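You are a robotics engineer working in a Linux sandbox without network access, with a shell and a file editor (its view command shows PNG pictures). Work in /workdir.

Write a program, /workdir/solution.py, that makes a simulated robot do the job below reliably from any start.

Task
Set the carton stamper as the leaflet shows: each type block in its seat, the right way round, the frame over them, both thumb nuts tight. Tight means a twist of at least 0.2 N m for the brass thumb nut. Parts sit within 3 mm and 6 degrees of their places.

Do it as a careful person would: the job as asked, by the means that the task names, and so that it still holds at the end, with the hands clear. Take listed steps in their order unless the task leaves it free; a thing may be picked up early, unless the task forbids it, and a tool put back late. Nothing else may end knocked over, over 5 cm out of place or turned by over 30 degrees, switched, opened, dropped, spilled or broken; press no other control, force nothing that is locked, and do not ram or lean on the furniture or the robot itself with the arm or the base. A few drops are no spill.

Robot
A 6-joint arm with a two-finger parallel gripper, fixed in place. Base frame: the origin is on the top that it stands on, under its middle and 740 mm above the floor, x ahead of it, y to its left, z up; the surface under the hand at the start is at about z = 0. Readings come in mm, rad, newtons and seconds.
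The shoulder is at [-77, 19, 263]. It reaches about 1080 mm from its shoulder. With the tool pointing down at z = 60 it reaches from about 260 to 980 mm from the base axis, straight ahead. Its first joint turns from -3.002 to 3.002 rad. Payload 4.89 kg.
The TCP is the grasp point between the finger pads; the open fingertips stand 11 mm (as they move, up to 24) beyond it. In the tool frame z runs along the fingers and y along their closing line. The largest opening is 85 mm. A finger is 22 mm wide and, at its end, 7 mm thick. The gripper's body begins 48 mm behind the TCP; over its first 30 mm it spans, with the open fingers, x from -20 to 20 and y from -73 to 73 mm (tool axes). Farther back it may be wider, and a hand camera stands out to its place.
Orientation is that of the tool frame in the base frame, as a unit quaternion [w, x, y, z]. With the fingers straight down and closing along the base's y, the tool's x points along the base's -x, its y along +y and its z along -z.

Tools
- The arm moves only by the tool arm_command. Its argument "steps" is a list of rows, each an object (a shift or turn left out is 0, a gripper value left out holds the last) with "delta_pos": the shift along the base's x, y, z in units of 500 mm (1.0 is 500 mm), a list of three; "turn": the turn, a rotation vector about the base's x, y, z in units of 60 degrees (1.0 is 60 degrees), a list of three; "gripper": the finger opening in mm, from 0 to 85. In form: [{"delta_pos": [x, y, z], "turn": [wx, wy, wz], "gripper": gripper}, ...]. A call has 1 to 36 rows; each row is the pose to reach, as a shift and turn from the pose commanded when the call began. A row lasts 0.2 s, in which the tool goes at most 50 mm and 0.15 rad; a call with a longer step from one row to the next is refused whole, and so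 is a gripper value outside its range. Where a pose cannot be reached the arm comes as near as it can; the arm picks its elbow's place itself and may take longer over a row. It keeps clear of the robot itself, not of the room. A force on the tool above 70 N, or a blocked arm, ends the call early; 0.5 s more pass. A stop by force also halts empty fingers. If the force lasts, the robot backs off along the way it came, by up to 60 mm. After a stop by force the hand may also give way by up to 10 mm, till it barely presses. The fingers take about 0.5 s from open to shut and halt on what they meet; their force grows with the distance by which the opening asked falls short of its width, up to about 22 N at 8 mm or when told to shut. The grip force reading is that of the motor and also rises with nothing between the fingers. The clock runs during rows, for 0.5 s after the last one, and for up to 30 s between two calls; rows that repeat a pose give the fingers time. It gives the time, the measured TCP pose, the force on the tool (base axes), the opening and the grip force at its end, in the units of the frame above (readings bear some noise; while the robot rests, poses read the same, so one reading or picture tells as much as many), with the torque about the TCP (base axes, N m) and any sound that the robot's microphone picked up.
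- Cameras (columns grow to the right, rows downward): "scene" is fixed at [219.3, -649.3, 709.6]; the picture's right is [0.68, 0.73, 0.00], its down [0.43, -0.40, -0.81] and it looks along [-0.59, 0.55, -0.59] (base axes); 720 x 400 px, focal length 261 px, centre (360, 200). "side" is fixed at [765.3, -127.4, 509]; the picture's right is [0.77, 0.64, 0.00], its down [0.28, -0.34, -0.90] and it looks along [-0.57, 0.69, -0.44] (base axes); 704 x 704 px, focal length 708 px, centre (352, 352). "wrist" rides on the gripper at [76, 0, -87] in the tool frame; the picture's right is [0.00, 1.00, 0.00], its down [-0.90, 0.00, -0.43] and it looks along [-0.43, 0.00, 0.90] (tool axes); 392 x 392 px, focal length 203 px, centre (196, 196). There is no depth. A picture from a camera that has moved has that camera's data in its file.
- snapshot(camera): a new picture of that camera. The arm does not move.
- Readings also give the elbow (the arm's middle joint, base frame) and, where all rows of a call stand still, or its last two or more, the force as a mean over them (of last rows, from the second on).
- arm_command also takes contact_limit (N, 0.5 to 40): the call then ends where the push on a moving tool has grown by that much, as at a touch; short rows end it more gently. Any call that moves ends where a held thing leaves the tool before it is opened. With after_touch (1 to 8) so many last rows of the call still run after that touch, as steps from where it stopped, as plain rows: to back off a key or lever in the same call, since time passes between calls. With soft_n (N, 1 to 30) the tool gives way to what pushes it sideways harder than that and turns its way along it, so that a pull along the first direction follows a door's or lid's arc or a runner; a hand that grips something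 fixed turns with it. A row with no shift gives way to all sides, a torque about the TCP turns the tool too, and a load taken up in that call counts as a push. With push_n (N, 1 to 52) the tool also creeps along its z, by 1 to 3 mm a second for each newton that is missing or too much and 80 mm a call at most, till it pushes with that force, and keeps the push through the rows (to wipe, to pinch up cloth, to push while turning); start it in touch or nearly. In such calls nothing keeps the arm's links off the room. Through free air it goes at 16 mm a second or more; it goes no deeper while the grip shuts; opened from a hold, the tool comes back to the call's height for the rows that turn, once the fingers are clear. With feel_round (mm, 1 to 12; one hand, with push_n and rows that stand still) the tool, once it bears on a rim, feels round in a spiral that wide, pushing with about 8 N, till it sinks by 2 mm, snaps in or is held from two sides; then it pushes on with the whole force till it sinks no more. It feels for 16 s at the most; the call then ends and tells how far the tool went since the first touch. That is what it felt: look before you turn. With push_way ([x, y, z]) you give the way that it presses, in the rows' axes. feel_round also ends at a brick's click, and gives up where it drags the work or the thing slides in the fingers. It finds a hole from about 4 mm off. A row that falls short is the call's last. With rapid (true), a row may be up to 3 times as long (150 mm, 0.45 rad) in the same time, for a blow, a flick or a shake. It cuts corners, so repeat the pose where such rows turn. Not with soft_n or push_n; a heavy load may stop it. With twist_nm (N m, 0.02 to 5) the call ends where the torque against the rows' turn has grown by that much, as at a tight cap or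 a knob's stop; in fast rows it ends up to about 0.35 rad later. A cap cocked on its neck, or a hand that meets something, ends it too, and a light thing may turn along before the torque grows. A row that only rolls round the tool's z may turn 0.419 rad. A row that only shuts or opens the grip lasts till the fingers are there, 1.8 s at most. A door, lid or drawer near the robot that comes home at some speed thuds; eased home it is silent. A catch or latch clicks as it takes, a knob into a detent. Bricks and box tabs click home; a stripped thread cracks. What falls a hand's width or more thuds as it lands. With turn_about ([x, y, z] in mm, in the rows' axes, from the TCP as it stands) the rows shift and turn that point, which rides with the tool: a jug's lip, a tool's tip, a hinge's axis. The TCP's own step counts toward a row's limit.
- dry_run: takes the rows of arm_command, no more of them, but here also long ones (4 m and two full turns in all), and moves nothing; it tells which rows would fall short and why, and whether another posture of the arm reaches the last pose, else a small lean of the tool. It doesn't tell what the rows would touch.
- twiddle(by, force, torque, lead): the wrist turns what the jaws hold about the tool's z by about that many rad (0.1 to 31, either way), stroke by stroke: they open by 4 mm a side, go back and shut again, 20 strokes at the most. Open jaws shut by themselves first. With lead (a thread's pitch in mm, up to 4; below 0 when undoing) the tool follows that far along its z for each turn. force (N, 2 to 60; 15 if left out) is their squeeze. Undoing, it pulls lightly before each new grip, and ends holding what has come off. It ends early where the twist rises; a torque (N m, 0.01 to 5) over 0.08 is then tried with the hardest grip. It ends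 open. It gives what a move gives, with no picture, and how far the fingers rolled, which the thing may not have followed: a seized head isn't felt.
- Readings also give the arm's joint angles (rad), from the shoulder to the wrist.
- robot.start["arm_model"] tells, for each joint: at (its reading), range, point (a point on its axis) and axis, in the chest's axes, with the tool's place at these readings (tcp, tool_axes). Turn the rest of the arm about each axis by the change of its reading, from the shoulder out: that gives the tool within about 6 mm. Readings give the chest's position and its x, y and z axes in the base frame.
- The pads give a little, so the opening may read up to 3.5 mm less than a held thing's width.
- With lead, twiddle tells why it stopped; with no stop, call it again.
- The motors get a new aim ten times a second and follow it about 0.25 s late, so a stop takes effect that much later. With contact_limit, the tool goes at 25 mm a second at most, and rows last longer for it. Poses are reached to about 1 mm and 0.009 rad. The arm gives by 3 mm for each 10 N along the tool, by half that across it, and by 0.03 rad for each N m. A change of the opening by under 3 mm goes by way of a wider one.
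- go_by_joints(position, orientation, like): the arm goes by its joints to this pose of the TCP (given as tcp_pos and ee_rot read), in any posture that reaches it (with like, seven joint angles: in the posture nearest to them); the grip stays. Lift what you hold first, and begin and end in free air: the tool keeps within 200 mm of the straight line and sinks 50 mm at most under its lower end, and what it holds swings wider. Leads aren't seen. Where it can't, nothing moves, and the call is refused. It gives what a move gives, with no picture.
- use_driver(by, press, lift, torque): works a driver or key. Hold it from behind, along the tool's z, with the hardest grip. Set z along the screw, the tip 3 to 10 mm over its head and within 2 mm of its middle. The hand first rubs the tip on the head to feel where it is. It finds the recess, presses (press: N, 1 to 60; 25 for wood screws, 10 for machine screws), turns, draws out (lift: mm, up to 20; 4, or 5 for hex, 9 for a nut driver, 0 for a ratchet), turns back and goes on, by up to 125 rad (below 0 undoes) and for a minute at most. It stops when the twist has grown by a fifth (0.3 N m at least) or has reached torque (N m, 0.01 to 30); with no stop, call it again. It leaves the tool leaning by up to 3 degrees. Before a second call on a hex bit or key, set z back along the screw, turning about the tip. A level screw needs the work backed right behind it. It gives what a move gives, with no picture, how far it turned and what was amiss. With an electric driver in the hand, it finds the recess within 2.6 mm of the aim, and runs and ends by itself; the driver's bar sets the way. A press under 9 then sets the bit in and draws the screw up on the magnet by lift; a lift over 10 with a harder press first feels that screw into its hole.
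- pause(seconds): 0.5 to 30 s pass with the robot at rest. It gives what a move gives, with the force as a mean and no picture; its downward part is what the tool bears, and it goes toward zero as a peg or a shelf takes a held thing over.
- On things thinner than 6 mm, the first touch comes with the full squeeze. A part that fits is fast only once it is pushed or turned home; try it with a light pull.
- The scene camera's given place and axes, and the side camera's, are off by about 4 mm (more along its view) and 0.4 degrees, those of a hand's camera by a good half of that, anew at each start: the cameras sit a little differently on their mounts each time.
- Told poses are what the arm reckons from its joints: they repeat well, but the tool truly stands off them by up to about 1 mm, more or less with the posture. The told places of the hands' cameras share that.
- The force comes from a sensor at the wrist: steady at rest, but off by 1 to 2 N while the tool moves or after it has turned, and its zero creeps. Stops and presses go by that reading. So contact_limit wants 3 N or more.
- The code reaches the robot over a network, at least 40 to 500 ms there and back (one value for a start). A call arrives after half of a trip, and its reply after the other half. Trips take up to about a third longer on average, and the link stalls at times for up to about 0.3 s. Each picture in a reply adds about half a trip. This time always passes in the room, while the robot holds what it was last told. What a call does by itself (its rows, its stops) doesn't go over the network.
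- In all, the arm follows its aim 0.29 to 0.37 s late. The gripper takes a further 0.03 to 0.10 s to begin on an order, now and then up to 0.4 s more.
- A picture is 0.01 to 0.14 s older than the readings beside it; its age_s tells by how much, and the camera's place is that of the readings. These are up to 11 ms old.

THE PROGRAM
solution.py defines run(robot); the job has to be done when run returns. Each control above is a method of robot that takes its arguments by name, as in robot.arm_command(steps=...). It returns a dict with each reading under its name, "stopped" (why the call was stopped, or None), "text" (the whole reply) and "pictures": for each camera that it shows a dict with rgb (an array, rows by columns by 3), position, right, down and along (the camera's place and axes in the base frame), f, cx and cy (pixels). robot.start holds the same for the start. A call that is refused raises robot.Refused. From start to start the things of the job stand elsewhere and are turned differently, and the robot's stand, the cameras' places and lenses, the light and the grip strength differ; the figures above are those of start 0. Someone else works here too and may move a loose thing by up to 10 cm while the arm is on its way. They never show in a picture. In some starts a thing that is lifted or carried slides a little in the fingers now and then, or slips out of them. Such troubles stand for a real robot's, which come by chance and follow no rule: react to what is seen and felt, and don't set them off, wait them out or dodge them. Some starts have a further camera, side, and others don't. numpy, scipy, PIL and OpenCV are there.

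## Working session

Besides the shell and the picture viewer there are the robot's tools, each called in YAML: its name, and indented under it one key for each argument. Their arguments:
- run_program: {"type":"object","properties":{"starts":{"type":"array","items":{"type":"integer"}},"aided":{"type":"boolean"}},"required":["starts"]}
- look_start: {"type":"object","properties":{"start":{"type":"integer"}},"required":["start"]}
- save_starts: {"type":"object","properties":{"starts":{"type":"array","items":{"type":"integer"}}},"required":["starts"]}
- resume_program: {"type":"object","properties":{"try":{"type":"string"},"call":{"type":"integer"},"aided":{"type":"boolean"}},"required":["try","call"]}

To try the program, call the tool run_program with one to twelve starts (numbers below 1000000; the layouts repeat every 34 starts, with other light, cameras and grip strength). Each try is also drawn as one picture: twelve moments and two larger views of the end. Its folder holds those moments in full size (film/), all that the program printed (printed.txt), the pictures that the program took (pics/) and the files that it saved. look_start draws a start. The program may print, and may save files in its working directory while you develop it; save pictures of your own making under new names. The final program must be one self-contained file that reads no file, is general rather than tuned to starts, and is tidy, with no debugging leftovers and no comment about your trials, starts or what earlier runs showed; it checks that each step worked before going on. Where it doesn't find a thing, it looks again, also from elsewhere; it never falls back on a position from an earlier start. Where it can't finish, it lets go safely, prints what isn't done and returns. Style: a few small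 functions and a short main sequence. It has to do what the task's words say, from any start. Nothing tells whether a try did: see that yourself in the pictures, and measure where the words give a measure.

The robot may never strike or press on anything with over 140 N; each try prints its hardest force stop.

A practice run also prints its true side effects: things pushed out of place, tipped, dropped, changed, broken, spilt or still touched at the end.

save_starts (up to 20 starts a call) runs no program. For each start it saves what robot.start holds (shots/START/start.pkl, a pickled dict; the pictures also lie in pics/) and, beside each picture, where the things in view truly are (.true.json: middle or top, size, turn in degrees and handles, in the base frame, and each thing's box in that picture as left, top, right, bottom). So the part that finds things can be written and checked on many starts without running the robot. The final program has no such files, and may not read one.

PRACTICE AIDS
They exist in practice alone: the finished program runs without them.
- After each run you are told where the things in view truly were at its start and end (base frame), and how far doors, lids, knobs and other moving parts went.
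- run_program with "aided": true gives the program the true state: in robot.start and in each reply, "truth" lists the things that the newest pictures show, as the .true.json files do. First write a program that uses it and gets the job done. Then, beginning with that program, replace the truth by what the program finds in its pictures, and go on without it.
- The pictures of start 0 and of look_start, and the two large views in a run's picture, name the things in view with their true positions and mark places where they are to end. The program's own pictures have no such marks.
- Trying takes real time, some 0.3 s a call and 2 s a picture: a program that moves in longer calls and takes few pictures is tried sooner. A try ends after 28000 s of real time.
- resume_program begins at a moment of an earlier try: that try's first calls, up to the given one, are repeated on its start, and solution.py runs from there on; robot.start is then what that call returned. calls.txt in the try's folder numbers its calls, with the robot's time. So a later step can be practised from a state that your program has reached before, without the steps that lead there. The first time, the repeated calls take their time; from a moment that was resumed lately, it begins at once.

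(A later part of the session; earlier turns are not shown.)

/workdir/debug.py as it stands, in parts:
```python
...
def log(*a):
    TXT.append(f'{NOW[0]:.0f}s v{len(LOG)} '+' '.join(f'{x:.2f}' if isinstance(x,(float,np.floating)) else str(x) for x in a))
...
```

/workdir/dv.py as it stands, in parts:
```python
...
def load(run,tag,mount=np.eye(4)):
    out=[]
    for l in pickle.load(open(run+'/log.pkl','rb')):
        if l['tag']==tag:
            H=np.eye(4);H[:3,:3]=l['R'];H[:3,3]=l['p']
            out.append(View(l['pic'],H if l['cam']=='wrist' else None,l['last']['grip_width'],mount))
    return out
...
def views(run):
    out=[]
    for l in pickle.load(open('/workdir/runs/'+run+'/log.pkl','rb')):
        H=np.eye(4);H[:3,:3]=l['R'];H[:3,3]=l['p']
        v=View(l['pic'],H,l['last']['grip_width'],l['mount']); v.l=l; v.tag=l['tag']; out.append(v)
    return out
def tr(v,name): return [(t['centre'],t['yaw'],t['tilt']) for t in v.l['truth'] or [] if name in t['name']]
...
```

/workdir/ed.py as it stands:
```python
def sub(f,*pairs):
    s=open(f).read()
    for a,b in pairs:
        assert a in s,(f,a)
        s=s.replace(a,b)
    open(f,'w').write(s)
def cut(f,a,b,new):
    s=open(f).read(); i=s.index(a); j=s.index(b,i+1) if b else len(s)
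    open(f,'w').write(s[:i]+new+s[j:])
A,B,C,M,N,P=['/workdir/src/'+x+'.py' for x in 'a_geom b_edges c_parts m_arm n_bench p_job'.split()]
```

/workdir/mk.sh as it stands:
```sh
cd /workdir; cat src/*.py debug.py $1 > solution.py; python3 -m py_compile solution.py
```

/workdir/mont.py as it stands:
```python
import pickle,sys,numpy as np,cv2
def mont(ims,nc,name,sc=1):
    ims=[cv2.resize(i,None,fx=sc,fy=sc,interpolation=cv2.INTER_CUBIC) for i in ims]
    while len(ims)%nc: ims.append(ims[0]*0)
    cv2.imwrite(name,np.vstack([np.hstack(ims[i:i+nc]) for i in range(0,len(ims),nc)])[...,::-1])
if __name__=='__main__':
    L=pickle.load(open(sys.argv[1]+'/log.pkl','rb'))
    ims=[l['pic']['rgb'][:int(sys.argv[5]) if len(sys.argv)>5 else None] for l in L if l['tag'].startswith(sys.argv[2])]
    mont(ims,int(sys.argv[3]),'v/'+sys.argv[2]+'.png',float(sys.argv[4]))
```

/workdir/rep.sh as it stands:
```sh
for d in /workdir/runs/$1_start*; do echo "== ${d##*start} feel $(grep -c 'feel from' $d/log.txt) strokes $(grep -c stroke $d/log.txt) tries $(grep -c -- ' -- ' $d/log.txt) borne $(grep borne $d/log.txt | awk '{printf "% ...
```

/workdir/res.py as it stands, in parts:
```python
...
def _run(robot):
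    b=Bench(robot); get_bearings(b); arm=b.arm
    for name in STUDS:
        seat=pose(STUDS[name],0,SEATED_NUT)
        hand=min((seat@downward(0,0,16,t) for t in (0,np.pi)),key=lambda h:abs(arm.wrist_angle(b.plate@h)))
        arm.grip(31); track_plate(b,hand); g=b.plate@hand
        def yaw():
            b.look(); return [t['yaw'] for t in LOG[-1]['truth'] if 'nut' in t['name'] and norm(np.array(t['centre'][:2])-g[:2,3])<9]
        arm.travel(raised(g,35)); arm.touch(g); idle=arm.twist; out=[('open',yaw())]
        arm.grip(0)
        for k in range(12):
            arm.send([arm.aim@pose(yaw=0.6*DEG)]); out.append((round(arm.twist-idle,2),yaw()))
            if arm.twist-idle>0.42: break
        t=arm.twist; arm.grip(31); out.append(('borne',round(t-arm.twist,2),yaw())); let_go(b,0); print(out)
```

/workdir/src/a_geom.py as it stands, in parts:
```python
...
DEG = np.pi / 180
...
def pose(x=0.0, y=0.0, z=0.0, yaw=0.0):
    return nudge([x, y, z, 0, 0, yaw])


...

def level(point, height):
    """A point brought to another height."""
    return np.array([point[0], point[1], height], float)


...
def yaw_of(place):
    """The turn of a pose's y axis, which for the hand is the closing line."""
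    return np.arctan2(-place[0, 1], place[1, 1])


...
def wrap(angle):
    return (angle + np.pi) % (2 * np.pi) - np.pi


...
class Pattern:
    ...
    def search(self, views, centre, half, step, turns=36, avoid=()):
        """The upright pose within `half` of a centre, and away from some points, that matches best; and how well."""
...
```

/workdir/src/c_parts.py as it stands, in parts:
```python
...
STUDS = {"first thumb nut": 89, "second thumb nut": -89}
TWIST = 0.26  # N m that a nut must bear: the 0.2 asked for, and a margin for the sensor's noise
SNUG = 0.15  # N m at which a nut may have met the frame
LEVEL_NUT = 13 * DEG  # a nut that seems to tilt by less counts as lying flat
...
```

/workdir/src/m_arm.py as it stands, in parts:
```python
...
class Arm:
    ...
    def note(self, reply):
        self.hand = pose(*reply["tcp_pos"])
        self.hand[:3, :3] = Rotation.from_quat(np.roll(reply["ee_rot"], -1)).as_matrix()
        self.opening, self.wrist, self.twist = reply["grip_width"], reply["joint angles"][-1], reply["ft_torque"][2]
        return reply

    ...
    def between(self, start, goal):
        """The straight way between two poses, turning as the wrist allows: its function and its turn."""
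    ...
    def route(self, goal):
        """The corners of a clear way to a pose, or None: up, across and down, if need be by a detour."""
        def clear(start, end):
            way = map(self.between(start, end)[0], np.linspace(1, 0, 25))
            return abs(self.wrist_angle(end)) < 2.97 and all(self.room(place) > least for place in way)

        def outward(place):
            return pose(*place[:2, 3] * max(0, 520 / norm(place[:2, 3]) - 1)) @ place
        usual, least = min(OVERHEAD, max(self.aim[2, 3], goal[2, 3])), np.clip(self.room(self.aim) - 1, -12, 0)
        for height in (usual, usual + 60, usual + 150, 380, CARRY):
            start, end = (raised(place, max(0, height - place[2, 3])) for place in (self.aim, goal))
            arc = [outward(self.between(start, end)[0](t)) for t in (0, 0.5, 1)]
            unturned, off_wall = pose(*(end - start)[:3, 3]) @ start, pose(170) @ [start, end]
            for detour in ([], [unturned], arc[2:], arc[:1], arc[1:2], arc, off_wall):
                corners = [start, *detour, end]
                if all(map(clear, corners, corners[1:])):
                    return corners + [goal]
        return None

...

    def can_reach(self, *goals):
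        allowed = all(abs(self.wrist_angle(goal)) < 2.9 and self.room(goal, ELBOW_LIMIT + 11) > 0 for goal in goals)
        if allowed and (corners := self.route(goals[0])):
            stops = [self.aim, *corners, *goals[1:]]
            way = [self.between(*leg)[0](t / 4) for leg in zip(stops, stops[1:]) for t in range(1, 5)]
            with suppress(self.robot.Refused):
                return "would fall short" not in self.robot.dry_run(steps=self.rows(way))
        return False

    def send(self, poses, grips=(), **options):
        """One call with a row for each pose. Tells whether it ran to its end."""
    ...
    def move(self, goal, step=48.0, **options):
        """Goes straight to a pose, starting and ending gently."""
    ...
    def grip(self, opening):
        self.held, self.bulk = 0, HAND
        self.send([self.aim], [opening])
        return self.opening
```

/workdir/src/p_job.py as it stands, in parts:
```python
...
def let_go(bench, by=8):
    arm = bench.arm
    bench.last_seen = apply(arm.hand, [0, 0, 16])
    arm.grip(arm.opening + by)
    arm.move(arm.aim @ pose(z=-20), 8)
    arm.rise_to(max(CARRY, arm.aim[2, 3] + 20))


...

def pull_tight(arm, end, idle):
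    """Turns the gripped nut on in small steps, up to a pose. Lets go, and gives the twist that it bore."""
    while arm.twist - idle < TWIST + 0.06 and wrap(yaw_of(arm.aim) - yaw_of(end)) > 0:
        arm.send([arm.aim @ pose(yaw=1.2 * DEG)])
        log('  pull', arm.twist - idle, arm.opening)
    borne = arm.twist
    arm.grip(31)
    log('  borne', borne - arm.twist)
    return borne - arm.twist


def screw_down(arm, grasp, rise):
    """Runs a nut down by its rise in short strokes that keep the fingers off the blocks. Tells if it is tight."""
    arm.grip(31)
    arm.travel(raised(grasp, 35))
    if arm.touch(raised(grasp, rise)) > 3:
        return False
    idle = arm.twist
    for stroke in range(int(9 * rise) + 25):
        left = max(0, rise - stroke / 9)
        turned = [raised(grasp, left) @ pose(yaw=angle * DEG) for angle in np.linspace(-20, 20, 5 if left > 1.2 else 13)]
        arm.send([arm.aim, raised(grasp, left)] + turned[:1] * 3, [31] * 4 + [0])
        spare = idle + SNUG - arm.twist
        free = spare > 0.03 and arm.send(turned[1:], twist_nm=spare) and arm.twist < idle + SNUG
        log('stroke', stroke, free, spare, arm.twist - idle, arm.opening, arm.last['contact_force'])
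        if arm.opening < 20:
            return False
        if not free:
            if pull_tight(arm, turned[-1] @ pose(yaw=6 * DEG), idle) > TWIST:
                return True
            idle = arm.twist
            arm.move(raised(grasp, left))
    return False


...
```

```bash
cd /workdir && python3 - <<'E'
from ed import *
cut('res.py','        arm.grip(0)\n',None,'''        for T in (0.15,0.2,0.25,0.3,0.35,0.4,0.5,0.6):
            r=robot.twiddle(by=0.3,force=60,torque=T); arm.note(r); arm.aim=arm.hand
            out.append((T,yaw()))
            if T in(0.25,0.6): print([l for l in r['text'].split('\\n') if 'roll' in l or 'twist' in l or 'crack' in l][:2])
            arm.grip(31); arm.move(g)
        let_go(b,0); print(out)
''')
E
sh mk.sh res.py
```

```text
(no output)
```

resume_program:
  try: "040_start44"
  call: 860
  aided: true

```text
start 44: the program ran to its end; ended at 1330 s after 86 calls; force stops 0; side effects: none; picture: runs/042_start44/film.png
truly, at the start (base frame, mm): steel stamp plate middle [220.0, 450.0, 19.0], turned 90.0 degrees; arrows block middle [111.0, 749.0, 21.0], turned 89.0 degrees; letter t block middle [242.0, 674.0, 21.0], turned 89.0 degrees; letter o block middle [175.0, 627.0, 21.0], turned 89.0 degrees; letter l block middle [178.0, 771.0, 21.0], turned 89.0 degrees; figure five block middle [425.0, 524.0, 16.0], turned 11.0 degrees; figure three block middle [177.0, 723.0, 21.0], turned 89.0 degrees; figure seven block middle [244.0, 770.0, 21.0], turned 89.0 degrees; figure two block middle [103.0, 426.0, 16.0], turned 160.0 degrees; figure four block middle [243.0, 722.0, 21.0], turned 89.0 degrees; silver clamping frame middle [160.0, 219.0, 27.0], turned 88.0 degrees; brass thumb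 nut middle [345.0, 248.0, 7.0], turned 79.0 degrees; brass thumb nut middle [289.0, 308.0, 15.0], turned 106.0 degrees; figure one block middle [176.0, 675.0, 21.0], turned 89.0 degrees; wooden type tray middle [177.0, 699.0, 6.0], turned 89.0 degrees; carton stamper leaflet middle [-65.0, 389.0, 133.0], turned 95.0 degrees
truly, at the end (base frame, mm): steel stamp plate middle [220.0, 450.0, 19.0], turned 90.0 degrees; arrows block middle [194.0, 407.0, 28.0], turned 90.0 degrees; letter t block middle [194.0, 450.0, 28.0], turned 91.0 degrees; letter o block middle [193.0, 478.0, 28.0], turned -90.0 degrees; letter l block middle [194.0, 507.0, 28.0], turned 90.0 degrees; figure five block middle [246.0, 392.0, 28.0], turned 90.0 degrees; figure three block middle [246.0, 420.0, 28.0], turned 90.0 degrees; figure seven block middle [246.0, 450.0, 28.0], turned 90.0 degrees; figure two block middle [245.0, 479.0, 28.0], turned 90.0 degrees; figure four block middle [246.0, 507.0, 28.0], turned 90.0 degrees; silver clamping frame middle [220.0, 449.0, 30.0], turned 90.0 degrees; brass thumb nut middle [220.0, 539.0, 32.0], turned -177.0 degrees; brass thumb nut middle [220.0, 361.0, 32.0], turned 134.0 degrees; wooden parts board middle [198.0, 218.0, 9.0], turned 88.0 degrees; carton stamper leaflet middle [-65.0, 389.0, 133.0], turned 95.0 degrees; figure one block middle [176.0, 675.0, 21.0], turned 89.0 degrees
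['fingers rolled: 0.297']
['fingers rolled: 0.297']
[('open', [-178.0]), (0.15, [-178.0]), (0.2, [-178.0]), (0.25, [-178.0]), (0.3, [-178.0]), (0.35, [-177.0]), (0.4, [-177.0]), (0.5, [-177.0]), (0.6, [-177.0])]
['fingers rolled: 0.297']
['fingers rolled: 0.297']
[('open', [134.0]), (0.15, [134.0]), (0.2, [134.0]), (0.25, [134.0]), (0.3, [134.0]), (0.35, [134.0]), (0.4, [134.0]), (0.5, [134.0]), (0.6, [134.0])]
```

```bash
cd /workdir && python3 - <<'E'
from ed import *
cut('res.py','        for T in (0.15',None,'''        for rep in range(2):
            arm.move(g@pose(yaw=20*DEG)); arm.move(g@pose(yaw=15*DEG)); idle=arm.twist; arm.grip(0)
            for k in range(14):
                arm.send([arm.aim@pose(yaw=-1.5*DEG)]); out.append(f'{arm.twist-idle:.2f}'+(f'@{yaw()[0]:.0f}' if k%2 else ''))
            t=arm.twist; arm.grip(31); out.append(f'borne {t-arm.twist:.2f}@{yaw()[0]:.0f}')
        let_go(b,0); print(*out)
''')
E
sh mk.sh res.py
```

```text
(no output)
```

resume_program:
  try: "040_start44"
  call: 860
  aided: true

```text
start 44: the program ran to its end; ended at 1269 s after 126 calls; force stops 0; side effects: none; picture: runs/043_start44/film.png
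truly, at the start (base frame, mm): steel stamp plate middle [220.0, 450.0, 19.0], turned 90.0 degrees; arrows block middle [111.0, 749.0, 21.0], turned 89.0 degrees; letter t block middle [242.0, 674.0, 21.0], turned 89.0 degrees; letter o block middle [175.0, 627.0, 21.0], turned 89.0 degrees; letter l block middle [178.0, 771.0, 21.0], turned 89.0 degrees; figure five block middle [425.0, 524.0, 16.0], turned 11.0 degrees; figure three block middle [177.0, 723.0, 21.0], turned 89.0 degrees; figure seven block middle [244.0, 770.0, 21.0], turned 89.0 degrees; figure two block middle [103.0, 426.0, 16.0], turned 160.0 degrees; figure four block middle [243.0, 722.0, 21.0], turned 89.0 degrees; silver clamping frame middle [160.0, 219.0, 27.0], turned 88.0 degrees; brass thumb nut middle [345.0, 248.0, 7.0], turned 79.0 degrees; brass thumb nut middle [289.0, 308.0, 15.0], turned 106.0 degrees; figure one block middle [176.0, 675.0, 21.0], turned 89.0 degrees; wooden type tray middle [177.0, 699.0, 6.0], turned 89.0 degrees; carton stamper leaflet middle [-65.0, 389.0, 133.0], turned 95.0 degrees
truly, at the end (base frame, mm): steel stamp plate middle [220.0, 450.0, 19.0], turned 90.0 degrees; arrows block middle [194.0, 407.0, 28.0], turned 90.0 degrees; letter t block middle [194.0, 450.0, 28.0], turned 91.0 degrees; letter o block middle [194.0, 478.0, 28.0], turned -90.0 degrees; letter l block middle [194.0, 507.0, 28.0], turned 90.0 degrees; figure five block middle [246.0, 392.0, 28.0], turned 90.0 degrees; figure three block middle [246.0, 420.0, 28.0], turned 90.0 degrees; figure seven block middle [246.0, 450.0, 28.0], turned 90.0 degrees; figure two block middle [246.0, 479.0, 28.0], turned 90.0 degrees; figure four block middle [246.0, 507.0, 28.0], turned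 90.0 degrees; silver clamping frame middle [221.0, 450.0, 30.0], turned 90.0 degrees; brass thumb nut middle [220.0, 539.0, 32.0], turned -135.0 degrees; brass thumb nut middle [220.0, 361.0, 32.0], turned 164.0 degrees; wooden parts board middle [198.0, 218.0, 9.0], turned 88.0 degrees; carton stamper leaflet middle [-65.0, 389.0, 133.0], turned 95.0 degrees; figure one block middle [176.0, 675.0, 21.0], turned 89.0 degrees
('open', [-178.0]) -0.17 -0.20@-175 -0.20 -0.19@-172 -0.16 -0.16@-169 -0.10 -0.13@-166 -0.08 -0.10@-163 -0.07 -0.07@-159 -0.06 -0.06@-156 borne -0.06@-156 -0.04 -0.05@-153 -0.05 -0.04@-150 -0.04 -0.04@-147 -0.03 -0.04@-144 -0.02 -0.04@-141 -0.03 -0.02@-138 -0.02 -0.01@-135 borne -0.03@-135
('open', [134.0]) -0.25 -0.28@136 -0.27 -0.11@138 -0.19 -0.19@142 -0.14 -0.12@144 -0.15 -0.10@147 -0.11 -0.10@151 -0.07 -0.07@154 borne -0.05@154 -0.01 0.06@154 0.04 0.09@153 0.09 -0.05@153 -0.04 -0.03@155 -0.04 -0.04@158 -0.03 -0.02@161 -0.02 -0.02@164 borne -0.03@164
```

```bash
cd /workdir && cat > t31.py <<'E'
import pickle,os,re,numpy as np
for r in sorted(os.listdir('runs')):
    if r[:3] in('038','039','040'):
        L=pickle.load(open(f'runs/{r}/log.pkl','rb')); m=re.search(r'v(\d+) nut done True',open(f'runs/{r}/log.txt').read())
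        if m:
            i=int(m[1]); s=(L[i-1]['plate']@[89,0,0,1])[:2]
            y=[t['yaw']-[p['yaw'] for p in l['truth'] if 'stamp plate' in p['name']][0] for l in L[i-7:] for t in l['truth'] if 'nut' in t['name'] and np.hypot(*(t['centre'][:2]-s))<6 and any('stamp plate' in p['name'] for p in l['truth'])]
            print(r[9:],y[-1]-y[0],end='; ')
E
python3 t31.py
```

```text
18 0.0; 23 0.0; 27 0.0; 28 0.0; 29 1.0; 30 1.0; 1 0.0; 2 0.0; 31 0.0; 32 0.0; 33 1.0; 0 0.0; 32 0.0; 40 1.0; 41 0.0; 42 0.0; 44 0.0; 
```

```bash
cd /workdir && python3 - <<'E'
from ed import *
sub(C,('''TWIST = 0.26  # N m that a nut must bear: the 0.2 asked for, and a margin for the sensor's noise
''','''TWIST = 0.2  # N m that a nut must bear
SURPLUS = 0.22  # N m by which the pulls on a nut must exceed that in sum, as one reading is too noisy to tell
'''))
sub(P,("arm.twist - idle < TWIST + 0.06","arm.twist - idle < TWIST + 0.14"),
('''    idle = arm.twist
    for stroke''','''    idle, surplus = arm.twist, 0
    for stroke'''),
('''            if pull_tight(arm, turned[-1] @ pose(yaw=6 * DEG), idle) > TWIST:
''','''            surplus += max(0, pull_tight(arm, turned[-1] @ pose(yaw=6 * DEG), idle) - TWIST)
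            if surplus > SURPLUS:
'''),("log('  pull', arm.twist - idle, arm.opening)","log('  pull', arm.twist - idle, arm.opening, arm.last['finger_force'])"))
E
sh mk.sh; sed -i 's/ left \$(grep/ grip $(grep pull $d\/log.txt | tail -1 | awk "{print \\$NF}") left $(grep/' rep.sh
```

```text
(no output)
```

run_program:
  starts: [45,47,48,53,55,56]
  aided: true

```text
start 45: the program ran to its end; ended at 1573 s after 1055 calls; force stops 0; side effects: none; picture: runs/044_start45/film.png
truly, at the start (base frame, mm): steel stamp plate middle [348.0, 455.0, 19.0], turned 3.0 degrees; arrows block middle [117.0, 765.0, 21.0], turned -179.0 degrees; letter t block middle [255.0, 664.0, 21.0], turned 90.0 degrees; letter o block middle [205.0, 571.0, 16.0], turned -92.0 degrees; letter l block middle [189.0, 771.0, 21.0], turned 91.0 degrees; figure five block middle [338.0, 591.0, 16.0], turned -82.0 degrees; figure three block middle [189.0, 712.0, 21.0], turned 90.0 degrees; figure seven block middle [255.0, 760.0, 21.0], turned 90.0 degrees; figure two block middle [134.0, 523.0, 16.0], turned -9.0 degrees; figure four block middle [255.0, 712.0, 21.0], turned 90.0 degrees; silver clamping frame middle [161.0, 210.0, 27.0], turned 90.0 degrees; brass thumb nut middle [392.0, 266.0, 7.0], turned -21.0 degrees; brass thumb nut middle [301.0, 315.0, 10.0], turned 109.0 degrees; wooden parts board middle [199.0, 210.0, 9.0], turned 90.0 degrees
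truly, at the end (base frame, mm): steel stamp plate middle [348.0, 455.0, 19.0], turned 3.0 degrees; arrows block middle [303.0, 479.0, 28.0], turned 3.0 degrees; letter t block middle [347.0, 481.0, 28.0], turned 3.0 degrees; letter o block middle [376.0, 482.0, 28.0], turned 2.0 degrees; letter l block middle [404.0, 483.0, 28.0], turned 3.0 degrees; figure five block middle [291.0, 426.0, 28.0], turned 3.0 degrees; figure three block middle [320.0, 427.0, 28.0], turned 3.0 degrees; figure seven block middle [349.0, 429.0, 28.0], turned 3.0 degrees; figure two block middle [378.0, 430.0, 28.0], turned 3.0 degrees; figure four block middle [406.0, 431.0, 28.0], turned 2.0 degrees; silver clamping frame middle [348.0, 454.0, 30.0], turned 3.0 degrees; brass thumb nut middle [436.0, 459.0, 32.0], turned -19.0 degrees; brass thumb nut middle [259.0, 451.0, 32.0], turned 61.0 degrees; figure one block middle [189.0, 664.0, 21.0], turned 90.0 degrees; wooden type tray middle [189.0, 688.0, 6.0], turned 90.0 degrees; wooden parts board middle [199.0, 210.0, 9.0], turned 90.0 degrees
The stamper is set.

start 47: the program ran to its end; ended at 1601 s after 885 calls; force stops 0; side effects: none; picture: runs/044_start47/film.png
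truly, at the start (base frame, mm): steel stamp plate middle [192.0, 418.0, 19.0], turned -168.0 degrees; arrows block middle [-41.0, 733.0, 16.0], turned -109.0 degrees; letter t block middle [266.0, 664.0, 21.0], turned 87.0 degrees; letter o block middle [150.0, 624.0, 21.0], turned 166.0 degrees; letter l block middle [205.0, 764.0, 21.0], turned 87.0 degrees; figure five block middle [233.0, 542.0, 16.0], turned -77.0 degrees; figure three block middle [203.0, 716.0, 21.0], turned 87.0 degrees; figure seven block middle [271.0, 760.0, 21.0], turned 87.0 degrees; figure two block middle [79.0, 543.0, 16.0], turned -136.0 degrees; figure four block middle [268.0, 712.0, 21.0], turned 87.0 degrees; silver clamping frame middle [159.0, 204.0, 27.0], turned 88.0 degrees; brass thumb nut middle [402.0, 222.0, 7.0], turned -40.0 degrees; brass thumb nut middle [248.0, 227.0, 15.0], turned 33.0 degrees; figure one block middle [200.0, 668.0, 21.0], turned 87.0 degrees; wooden type tray middle [201.0, 692.0, 6.0], turned 87.0 degrees; carton stamper leaflet middle [-93.0, 385.0, 133.0], turned 95.0 degrees
truly, at the end (base frame, mm): steel stamp plate middle [191.0, 417.0, 19.0], turned -168.0 degrees; arrows block middle [239.0, 401.0, 28.0], turned -168.0 degrees; letter t block middle [196.0, 392.0, 28.0], turned -168.0 degrees; letter o block middle [168.0, 386.0, 28.0], turned 11.0 degrees; letter l block middle [140.0, 380.0, 28.0], turned -169.0 degrees; figure five block middle [243.0, 454.0, 28.0], turned -168.0 degrees; figure three block middle [215.0, 448.0, 28.0], turned -169.0 degrees; figure seven block middle [186.0, 442.0, 28.0], turned -169.0 degrees; figure two block middle [158.0, 437.0, 28.0], turned -168.0 degrees; figure four block middle [130.0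, 432.0, 28.0], turned -168.0 degrees; silver clamping frame middle [193.0, 417.0, 30.0], turned 12.0 degrees; brass thumb nut middle [104.0, 399.0, 32.0], turned -173.0 degrees; brass thumb nut middle [279.0, 435.0, 32.0], turned 8.0 degrees; figure one block middle [200.0, 668.0, 21.0], turned 87.0 degrees; wooden type tray middle [201.0, 692.0, 6.0], turned 87.0 degrees; wooden parts board middle [197.0, 202.0, 9.0], turned 88.0 degrees
The stamper is set.

start 48: the program ran to its end; ended at 2402 s after 1806 calls; force stops 0; side effects: none; picture: runs/044_start48/film.png
truly, at the start (base frame, mm): steel stamp plate middle [192.0, 451.0, 19.0], turned 1.0 degrees; arrows block middle [3.0, 740.0, 16.0], turned 72.0 degrees; letter t block middle [262.0, 672.0, 21.0], turned 90.0 degrees; letter o block middle [195.0, 625.0, 21.0], turned 90.0 degrees; letter l block middle [190.0, 775.0, 21.0], turned 75.0 degrees; figure five block middle [261.0, 624.0, 21.0], turned 90.0 degrees; figure three block middle [142.0, 709.0, 21.0], turned -58.0 degrees; figure seven block middle [262.0, 768.0, 21.0], turned 90.0 degrees; figure two block middle [103.0, 556.0, 16.0], turned 21.0 degrees; figure four block middle [262.0, 720.0, 21.0], turned 90.0 degrees; silver clamping frame middle [162.0, 210.0, 27.0], turned 90.0 degrees; brass thumb nut middle [338.0, 223.0, 7.0], turned 105.0 degrees; brass thumb nut middle [304.0, 339.0, 7.0], turned 160.0 degrees; carton stamper leaflet middle [-72.0, 471.0, 133.0], turned 91.0 degrees
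truly, at the end (base frame, mm): steel stamp plate middle [191.0, 450.0, 19.0], turned 1.0 degrees; arrows block middle [148.0, 476.0, 28.0], turned 1.0 degrees; letter t block middle [191.0, 476.0, 28.0], turned 1.0 degrees; letter o block middle [220.0, 477.0, 28.0], turned -179.0 degrees; letter l block middle [248.0, 477.0, 28.0], turned 1.0 degrees; figure five block middle [134.0, 423.0, 28.0], turned 1.0 degrees; figure three block middle [163.0, 424.0, 28.0], turned 1.0 degrees; figure seven block middle [192.0, 425.0, 28.0], turned 1.0 degrees; figure two block middle [221.0, 425.0, 28.0], turned 1.0 degrees; figure four block middle [249.0, 425.0, 28.0], turned 1.0 degrees; silver clamping frame middle [191.0, 450.0, 30.0], turned 1.0 degrees; brass thumb nut middle [280.0, 452.0, 32.0], turned -72.0 degrees; brass thumb nut middle [102.0, 448.0, 32.0], turned 132.0 degrees; figure one block middle [196.0, 673.0, 21.0], turned 90.0 degrees; wooden type tray middle [196.0, 697.0, 6.0], turned 90.0 degrees; carton stamper leaflet middle [-72.0, 471.0, 133.0], turned 91.0 degrees
The stamper is set.

start 53: the program ran to its end; ended at 1219 s after 724 calls; force stops 0; side effects: none; picture: runs/044_start53/film.png
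truly, at the start (base frame, mm): steel stamp plate middle [301.0, 483.0, 19.0], turned 14.0 degrees; arrows block middle [131.0, 745.0, 21.0], turned 92.0 degrees; letter t block middle [265.0, 677.0, 21.0], turned 92.0 degrees; letter o block middle [142.0, 508.0, 16.0], turned -32.0 degrees; letter l block middle [196.0, 771.0, 21.0], turned 92.0 degrees; figure five block middle [266.0, 629.0, 21.0], turned 92.0 degrees; figure three block middle [198.0, 723.0, 21.0], turned 92.0 degrees; figure seven block middle [262.0, 773.0, 21.0], turned 92.0 degrees; figure two block middle [124.0, 415.0, 16.0], turned 170.0 degrees; figure four block middle [263.0, 725.0, 21.0], turned 92.0 degrees; silver clamping frame middle [162.0, 210.0, 27.0], turned 90.0 degrees; brass thumb nut middle [252.0, 179.0, 15.0], turned -39.0 degrees; brass thumb nut middle [404.0, 345.0, 7.0], turned 174.0 degrees; figure one block middle [199.0, 675.0, 21.0], turned 92.0 degrees; wooden type tray middle [198.0, 699.0, 6.0], turned 92.0 degrees; carton stamper leaflet middle [-107.0, 431.0, 133.0], turned 86.0 degrees
truly, at the end (base frame, mm): steel stamp plate middle [301.0, 483.0, 19.0], turned 14.0 degrees; arrows block middle [253.0, 498.0, 28.0], turned 14.0 degrees; letter t block middle [295.0, 508.0, 28.0], turned 14.0 degrees; letter o block middle [323.0, 515.0, 28.0], turned 13.0 degrees; letter l block middle [351.0, 522.0, 28.0], turned 14.0 degrees; figure five block middle [251.0, 444.0, 28.0], turned 14.0 degrees; figure three block middle [279.0, 451.0, 28.0], turned 14.0 degrees; figure seven block middle [307.0, 458.0, 28.0], turned 14.0 degrees; figure two block middle [336.0, 465.0, 28.0], turned 14.0 degrees; figure four block middle [363.0, 471.0, 28.0],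 turned 14.0 degrees; silver clamping frame middle [301.0, 483.0, 30.0], turned 14.0 degrees; brass thumb nut middle [252.0, 179.0, 15.0], turned -39.0 degrees; brass thumb nut middle [387.0, 505.0, 32.0], turned -179.0 degrees; wooden parts board middle [200.0, 210.0, 9.0], turned 90.0 degrees; carton stamper leaflet middle [-107.0, 431.0, 133.0], turned 86.0 degrees
Stopped: the arm's way is blocked.
Not done: second thumb nut.

start 55: the program ran to its end; ended at 1376 s after 958 calls; force stops 0; side effects: none; picture: runs/044_start55/film.png
truly, at the start (base frame, mm): steel stamp plate middle [377.0, 492.0, 19.0], turned -180.0 degrees; arrows block middle [14.0, 752.0, 16.0], turned 72.0 degrees; letter t block middle [254.0, 664.0, 21.0], turned 90.0 degrees; letter o block middle [188.0, 616.0, 21.0], turned 90.0 degrees; letter l block middle [188.0, 760.0, 21.0], turned 90.0 degrees; figure five block middle [335.0, 659.0, 16.0], turned 152.0 degrees; figure three block middle [168.0, 714.0, 21.0], turned 170.0 degrees; figure seven block middle [254.0, 760.0, 21.0], turned 90.0 degrees; figure two block middle [133.0, 648.0, 21.0], turned -165.0 degrees; figure four block middle [233.0, 717.0, 21.0], turned 96.0 degrees; silver clamping frame middle [160.0, 210.0, 27.0], turned 90.0 degrees; brass thumb nut middle [244.0, 177.0, 15.0], turned 76.0 degrees; brass thumb nut middle [398.0, 294.0, 7.0], turned 99.0 degrees
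truly, at the end (base frame, mm): steel stamp plate middle [377.0, 492.0, 19.0], turned -180.0 degrees; arrows block middle [420.0, 466.0, 28.0], turned -179.0 degrees; letter t block middle [377.0, 466.0, 28.0], turned -180.0 degrees; letter o block middle [348.0, 465.0, 28.0], turned -180.0 degrees; letter l block middle [319.0, 465.0, 28.0], turned -180.0 degrees; figure five block middle [435.0, 518.0, 28.0], turned -180.0 degrees; figure three block middle [405.0, 518.0, 28.0], turned -180.0 degrees; figure seven block middle [377.0, 518.0, 28.0], turned -179.0 degrees; figure two block middle [347.0, 518.0, 28.0], turned -180.0 degrees; figure four block middle [319.0, 518.0, 28.0], turned -180.0 degrees; silver clamping frame middle [378.0, 491.0, 30.0], turned 0.0 degrees; brass thumb nut middle [466.0, 493.0, 32.0], turned -139.0 degrees; brass thumb nut middle [288.0, 491.0, 32.0], turned 96.0 degrees
The stamper is set.

start 56: the program ran to its end; ended at 1457 s after 911 calls; force stops 0; side effects: none; picture: runs/044_start56/film.png
truly, at the start (base frame, mm): steel stamp plate middle [172.0, 446.0, 19.0], turned 37.0 degrees; arrows block middle [124.0, 736.0, 21.0], turned 90.0 degrees; letter t block middle [256.0, 664.0, 21.0], turned 90.0 degrees; letter o block middle [190.0, 616.0, 21.0], turned 90.0 degrees; letter l block middle [190.0, 760.0, 21.0], turned 90.0 degrees; figure five block middle [340.0, 582.0, 16.0], turned -18.0 degrees; figure three block middle [190.0, 712.0, 21.0], turned 90.0 degrees; figure seven block middle [323.0, 778.0, 16.0], turned -36.0 degrees; figure two block middle [131.0, 623.0, 21.0], turned -104.0 degrees; figure four block middle [256.0, 712.0, 21.0], turned 90.0 degrees; silver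 clamping frame middle [162.0, 210.0, 27.0], turned 90.0 degrees; brass thumb nut middle [306.0, 137.0, 8.0], turned -4.0 degrees; brass thumb nut middle [304.0, 285.0, 8.0], turned -14.0 degrees; carton stamper leaflet middle [-93.0, 490.0, 133.0], turned 81.0 degrees; wooden parts board middle [200.0, 210.0, 9.0], turned 90.0 degrees; figure one block middle [190.0, 664.0, 21.0], turned 90.0 degrees
truly, at the end (base frame, mm): steel stamp plate middle [172.0, 446.0, 19.0], turned 37.0 degrees; arrows block middle [122.0, 441.0, 28.0], turned 37.0 degrees; letter t block middle [157.0, 467.0, 28.0], turned 37.0 degrees; letter o block middle [180.0, 485.0, 28.0], turned -144.0 degrees; letter l block middle [203.0, 502.0, 28.0], turned 37.0 degrees; figure five block middle [141.0, 391.0, 28.0], turned 36.0 degrees; figure three block middle [165.0, 408.0, 28.0], turned 36.0 degrees; figure seven block middle [187.0, 426.0, 28.0], turned 37.0 degrees; figure two block middle [211.0, 442.0, 28.0], turned 36.0 degrees; figure four block middle [234.0, 460.0, 28.0], turned 37.0 degrees; silver clamping frame middle [173.0, 446.0, 30.0], turned 37.0 degrees; brass thumb nut middle [101.0, 393.0, 32.0], turned 22.0 degrees; brass thumb nut middle [243.0, 499.0, 32.0], turned -8.0 degrees; figure one block middle [190.0, 664.0, 21.0], turned 90.0 degrees; wooden parts board middle [199.0, 212.0, 9.0], turned 90.0 degrees; wooden type tray middle [190.0, 688.0, 6.0], turned 90.0 degrees
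The stamper is set.
```

```bash
cd /workdir && sh rep.sh 044 110
```

```text
== 45 feel 0 strokes 104 tries 18 borne 0.41 0.41 0.40 0.37  grip 33.50 left 5.80 
1041s v132 !! set aside [410.5 307.8 29.6] y-50.6 p29.7 r-179.7 152.46
1126s v146 !! set aside [368. 611.9 26.6] y147.9 p30.2 r179.9 177.95
1204s v158 !! set aside [371.5 325.9 26.6] y129.8 p29.9 r-179.8 90.00
== 47 feel 1 strokes 104 tries 15 borne 0.26 0.36 0.37 0.35 0.37  grip 44.10 left 3.10 
== 48 feel 3 strokes 126 tries 19 borne 0.29 0.13 -0.06 0.33 -0.04 0.00 0.00 0.03 0.01 0.04 0.06 0.06 0.10 0.09 0.03 0.09 0.08 0.09 0.15 0.13 0.13 0.13 0.15 0.14 0.36 0.18 0.30 0.23 0.33  grip 22.00 left 6.92 
287s v49 !! set aside [370.1 454.6 38.9] y142.0 p-11.0 r179.9 0.00
690s v109 !! slipped first thumb nut [303.6 339. 92.1] y-161.9 p0.1 r179.9
1906s v159 !! slipped second thumb nut [356.4 464.4 91.9] y141.4 p29.8 r-180.0
== 53 feel 1 strokes 53 tries 15 borne 0.19 0.46  grip 43.70 left 4.85 
191s v32 !! block gone O
1219s v131 !! out of reach time_s: 1218.8 tcp_pos: [251.7, 181.3, 104.8] ee_rot: [0.002, -0.182, 0.983, -0.001
== 55 feel 5 strokes 100 tries 16 borne 0.35 0.42 0.37 0.43  grip 31.30 left 4.54 
1036s v139 !! set aside [387.3 351.3 29.8] y132.9 p-10.9 r179.9 0.00
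== 56 feel 6 strokes 102 tries 16 borne 0.40 0.39 0.36 0.35  grip 35.70 left 5.21 
172s v32 !! block gone O
```

```bash
cd /workdir && tail -4 runs/044_start53/log.txt | cut -c1-620; tail -12 runs/044_start53/calls.txt | awk '{printf "%s:%s ",$1,$4}'; echo; grep -E 'stroke|borne' runs/044_start48/log.txt | sed -n '44,75p' | cut -d' ' -f3- | cut -c1-70
```

```text
1164s v121 nut done True [ 0.1 -0.2  0.1] y-13.9 p0.0 r0.0
1164s v121 -- second thumb nut
1210s v129 nut above [255.57 181.56  25.  ] 0.98 0.56
1219s v131 !! out of reach time_s: 1218.8 tcp_pos: [251.7, 181.3, 104.8] ee_rot: [0.002, -0.182, 0.983, -0.001] contact_force: [-0.8, -0.4, 0.9] ft_torque: [0.08, -0.12, 0.0] grip_width: 31.2 finger_force: 0.0 joint angles: [0.225, -0.185, 0.0, 2.777, 2.595, 1.571, -0.141] elbow: [-18.0, -10.9, 681.2] out of reach, approached as far as the arm can: row 1 (row 1: the arm would meet the robot's body; short by 5.0 mm and 0.0 rad) joints allow a turn about the tool's z of: [3.142, -2.793] chest position: [-0.2, 0.1, 263.0] ch
713:arm_command 714:snapshot 715:arm_command 716:arm_command 717:snapshot 718:dry_run 719:arm_command 720:snapshot 721:arm_command 722:snapshot 723:arm_command 724:arm_command 
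stroke 43 True 0.16 0.01 24.10 [2.2, -3.2, 0.9]
stroke 44 True 0.16 0.01 24.10 [0.2, 0.0, 0.8]
stroke 45 True 0.14 0.01 24.10 [0.3, 0.0, 1.3]
stroke 46 True 0.14 0.03 24.10 [2.6, -3.7, 0.9]
stroke 47 True 0.15 0.03 24.10 [-0.3, -0.7, 2.7]
stroke 48 False 0.17 -0.11 24.10 [0.3, 0.5, 0.5]
  borne 0.29
stroke 49 False 0.09 0.05 24.40 [-0.3, -0.8, 0.0]
  borne 0.13
stroke 50 False 0.22 -0.11 24.10 [-0.7, -1.4, -0.4]
  borne -0.06
stroke 51 False 0.21 -0.03 24.10 [-0.2, -0.3, -0.5]
  borne 0.33
stroke 52 False 0.19 -0.09 24.10 [-0.5, 0.1, 0.1]
  borne -0.04
stroke 53 False 0.20 -0.07 24.10 [-0.3, -0.2, 1.3]
  borne 0.00
stroke 54 False 0.21 -0.08 24.10 [-0.1, -0.9, 0.4]
  borne 0.00
stroke 55 False 0.21 -0.09 24.10 [-0.2, -0.6, 0.1]
  borne 0.03
stroke 56 False 0.21 -0.07 24.10 [1.1, -0.3, 0.3]
  borne 0.01
stroke 57 False 0.19 -0.11 24.10 [-1.0, -1.5, 1.4]
  borne 0.04
stroke 58 False 0.18 -0.09 24.10 [0.0, -1.0, 0.8]
  borne 0.06
stroke 59 False 0.17 -0.11 24.10 [0.9, 0.0, 0.6]
  borne 0.06
stroke 60 False 0.16 -0.14 24.10 [0.5, -0.4, 0.1]
  borne 0.10
stroke 61 False 0.19 -0.13 24.10 [0.4, 0.6, 1.2]
```

```bash
cd /workdir && python3 - <<'E'
import re
L=open('runs/044_start48/log.txt').read().split('\n')
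out='';n=0
for l in L:
    w=l.split()
    if len(w)<3: continue
    if w[2]=='stroke' and w[4]=='False': out+=f'\n{w[3]} sp{w[5]} {w[6]}:'
    if w[2]=='pull': out+=f' {float(w[3])*100:.0f}'
    if w[2]=='borne': out+=f' => {w[3]}'
    if w[2]=='nut' and w[3]=='done': out+='\n'+l
o=out.split('\n')
print('\n'.join(o[1:8]+o[15:17]+o[24:]))
from dv import *
V=views('044_start48')
print([(i,[t[1] for t in tr(v,'thumb nut') if abs(t[0][0]-280)<5]) for i,v in enumerate(V) if i>125][::3])
E
```

```text
48 sp0.17 -0.11: 14 18 19 17 26 23 24 27 26 29 29 31 => 0.29
49 sp0.09 0.05: 33 28 34 29 24 25 21 24 24 24 22 21 20 20 17 17 16 16 14 13 12 12 12 10 8 8 5 5 4 4 2 -3 -1 -2 -6 -11 -9 2 14 => 0.13
50 sp0.22 -0.11: 20 27 30 27 25 28 25 22 23 20 22 16 20 15 18 16 10 14 14 13 10 8 7 7 6 3 4 3 0 0 -2 -1 -3 -3 -7 -9 -10 => -0.06
51 sp0.21 -0.03: 26 27 28 34 => 0.33
52 sp0.19 -0.09: 22 27 30 33 27 22 29 25 27 23 25 21 22 18 18 19 17 12 16 14 13 11 11 8 4 6 6 4 3 4 2 1 -2 -3 => -0.04
53 sp0.20 -0.07: 24 29 28 32 25 27 25 24 27 24 19 21 20 19 19 19 4 17 15 10 13 10 9 10 8 8 6 4 1 3 0 => 0.00
54 sp0.21 -0.08: 26 29 33 29 27 28 23 22 23 21 19 19 21 15 16 17 16 13 14 10 13 12 9 2 8 3 2 0 0 => 0.00
62 sp0.18 -0.07: 23 32 27 32 30 26 28 27 20 24 26 23 21 20 16 16 18 15 14 13 12 6 => 0.03
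63 sp0.17 -0.13: 20 27 31 28 27 26 21 21 21 21 21 18 17 18 15 12 13 12 8 10 7 => 0.09
71 sp0.17 -0.11: 22 29 33 31 29 24 24 26 23 23 24 23 18 20 15 18 15 => 0.14
72 sp0.15 -0.11: 24 35 => 0.36
1820s v142 nut done True [-0.3  0.5  0. ] y-0.6 p0.0 r0.0
49 sp0.12 -0.11: 14 17 16 15 19 15 18 22 28 25 28 27 27 31 26 24 26 21 => 0.18
50 sp0.12 -0.01: 26 22 22 18 23 19 14 14 16 16 14 16 11 12 10 9 9 8 5 6 5 2 2 -2 -2 -6 -3 -4 -5 -7 -13 -13 -10 4 6 19 23 21 26 => 0.30
51 sp0.02 0.13: 30 29 27 18 25 23 23 25 22 19 17 17 21 19 16 14 15 9 11 9 9 10 7 6 4 1 0 -5 -3 0 -2 -2 -5 -9 -10 -2 4 13 24 => 0.23
52 sp0.16 -0.06: 24 32 29 34 => 0.33
2398s v192 nut done True [-0.3 -0.9  0.2] y0.3 p0.0 r0.0
[(126, [-21.0]), (129, [-21.0]), (132, [-21.0]), (135, [-72.0]), (138, [-72.0]), (141, [-72.0]), (144, [-72.0]), (147, [-72.0]), (150, [-72.0]), (153, [-72.0]), (156, [-72.0]), (159, [-72.0]), (162, [-72.0]), (165, [-72.0]), (168, [-72.0]), (171, [-72.0]), (174, [-72.0]), (177, [-72.0]), (180, [-72.0]), (183, [-72.0]), (186, [-72.0]), (189, [-72.0])]
```

```bash
cd /workdir && python3 - <<'E'
from ed import *
cut(P,'def pull_tight','def screw_down','''def pull_tight(arm, end, idle):
    """Turns the gripped nut on in small steps, till it bears enough or the fingers slide. Gives the twist it bore."""
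    readings, most = [idle, idle], idle
    while most - idle < TWIST + 0.12 and wrap(yaw_of(arm.aim) - yaw_of(end)) > 0:
        arm.send([arm.aim @ pose(yaw=1.2 * DEG)])
        log('  pull', arm.twist - idle, arm.opening, arm.last['finger_force'])
        readings.append(arm.twist)
        most = max(most, np.median(readings[-3:]))
        if max(readings[-3:]) < most - 0.04:
            break
    arm.grip(31)
    log('  borne', most - arm.twist)
    return most - arm.twist


''')
sub(M,('''
        def outward(place):
            return pose(*place[:2, 3] * max(0, 520 / norm(place[:2, 3]) - 1)) @ place
''',''),
('''            arc = [outward(self.between(start, end)[0](t)) for t in (0, 0.5, 1)]
''','''            line = map(self.between(start, end)[0], (0, 0.5, 1))
            arc = [outward(place, max(0, 520 - norm(place[:2, 3]))) for place in line]
'''),
('''    def can_reach(self, *goals):
''','''    def can_reach(self, *goals):
        """Whether the hand can go to these poses in turn, with some room to spare from the robot's body."""
'''),
('''            stops = [self.aim, *corners, *goals[1:]]
''','''            stops = [self.aim, corners[0], *(outward(stop, -7) for stop in (*corners[1:], *goals[1:]))]
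'''),
("(t / 4) for leg in zip(stops, stops[1:]) for t in range(1, 5)]","(t / 3) for leg in zip(stops, stops[1:]) for t in (1, 2, 3)]"))
sub(A,('''def level(point''','''def outward(place, by):
    """A pose shifted away from the robot."""
    return pose(*place[:2, 3] * by / norm(place[:2, 3])) @ place


def level(point'''))
E
sh mk.sh; python3 t30.py | head -1
```

```text
2160 29 0.012430153511188648
```

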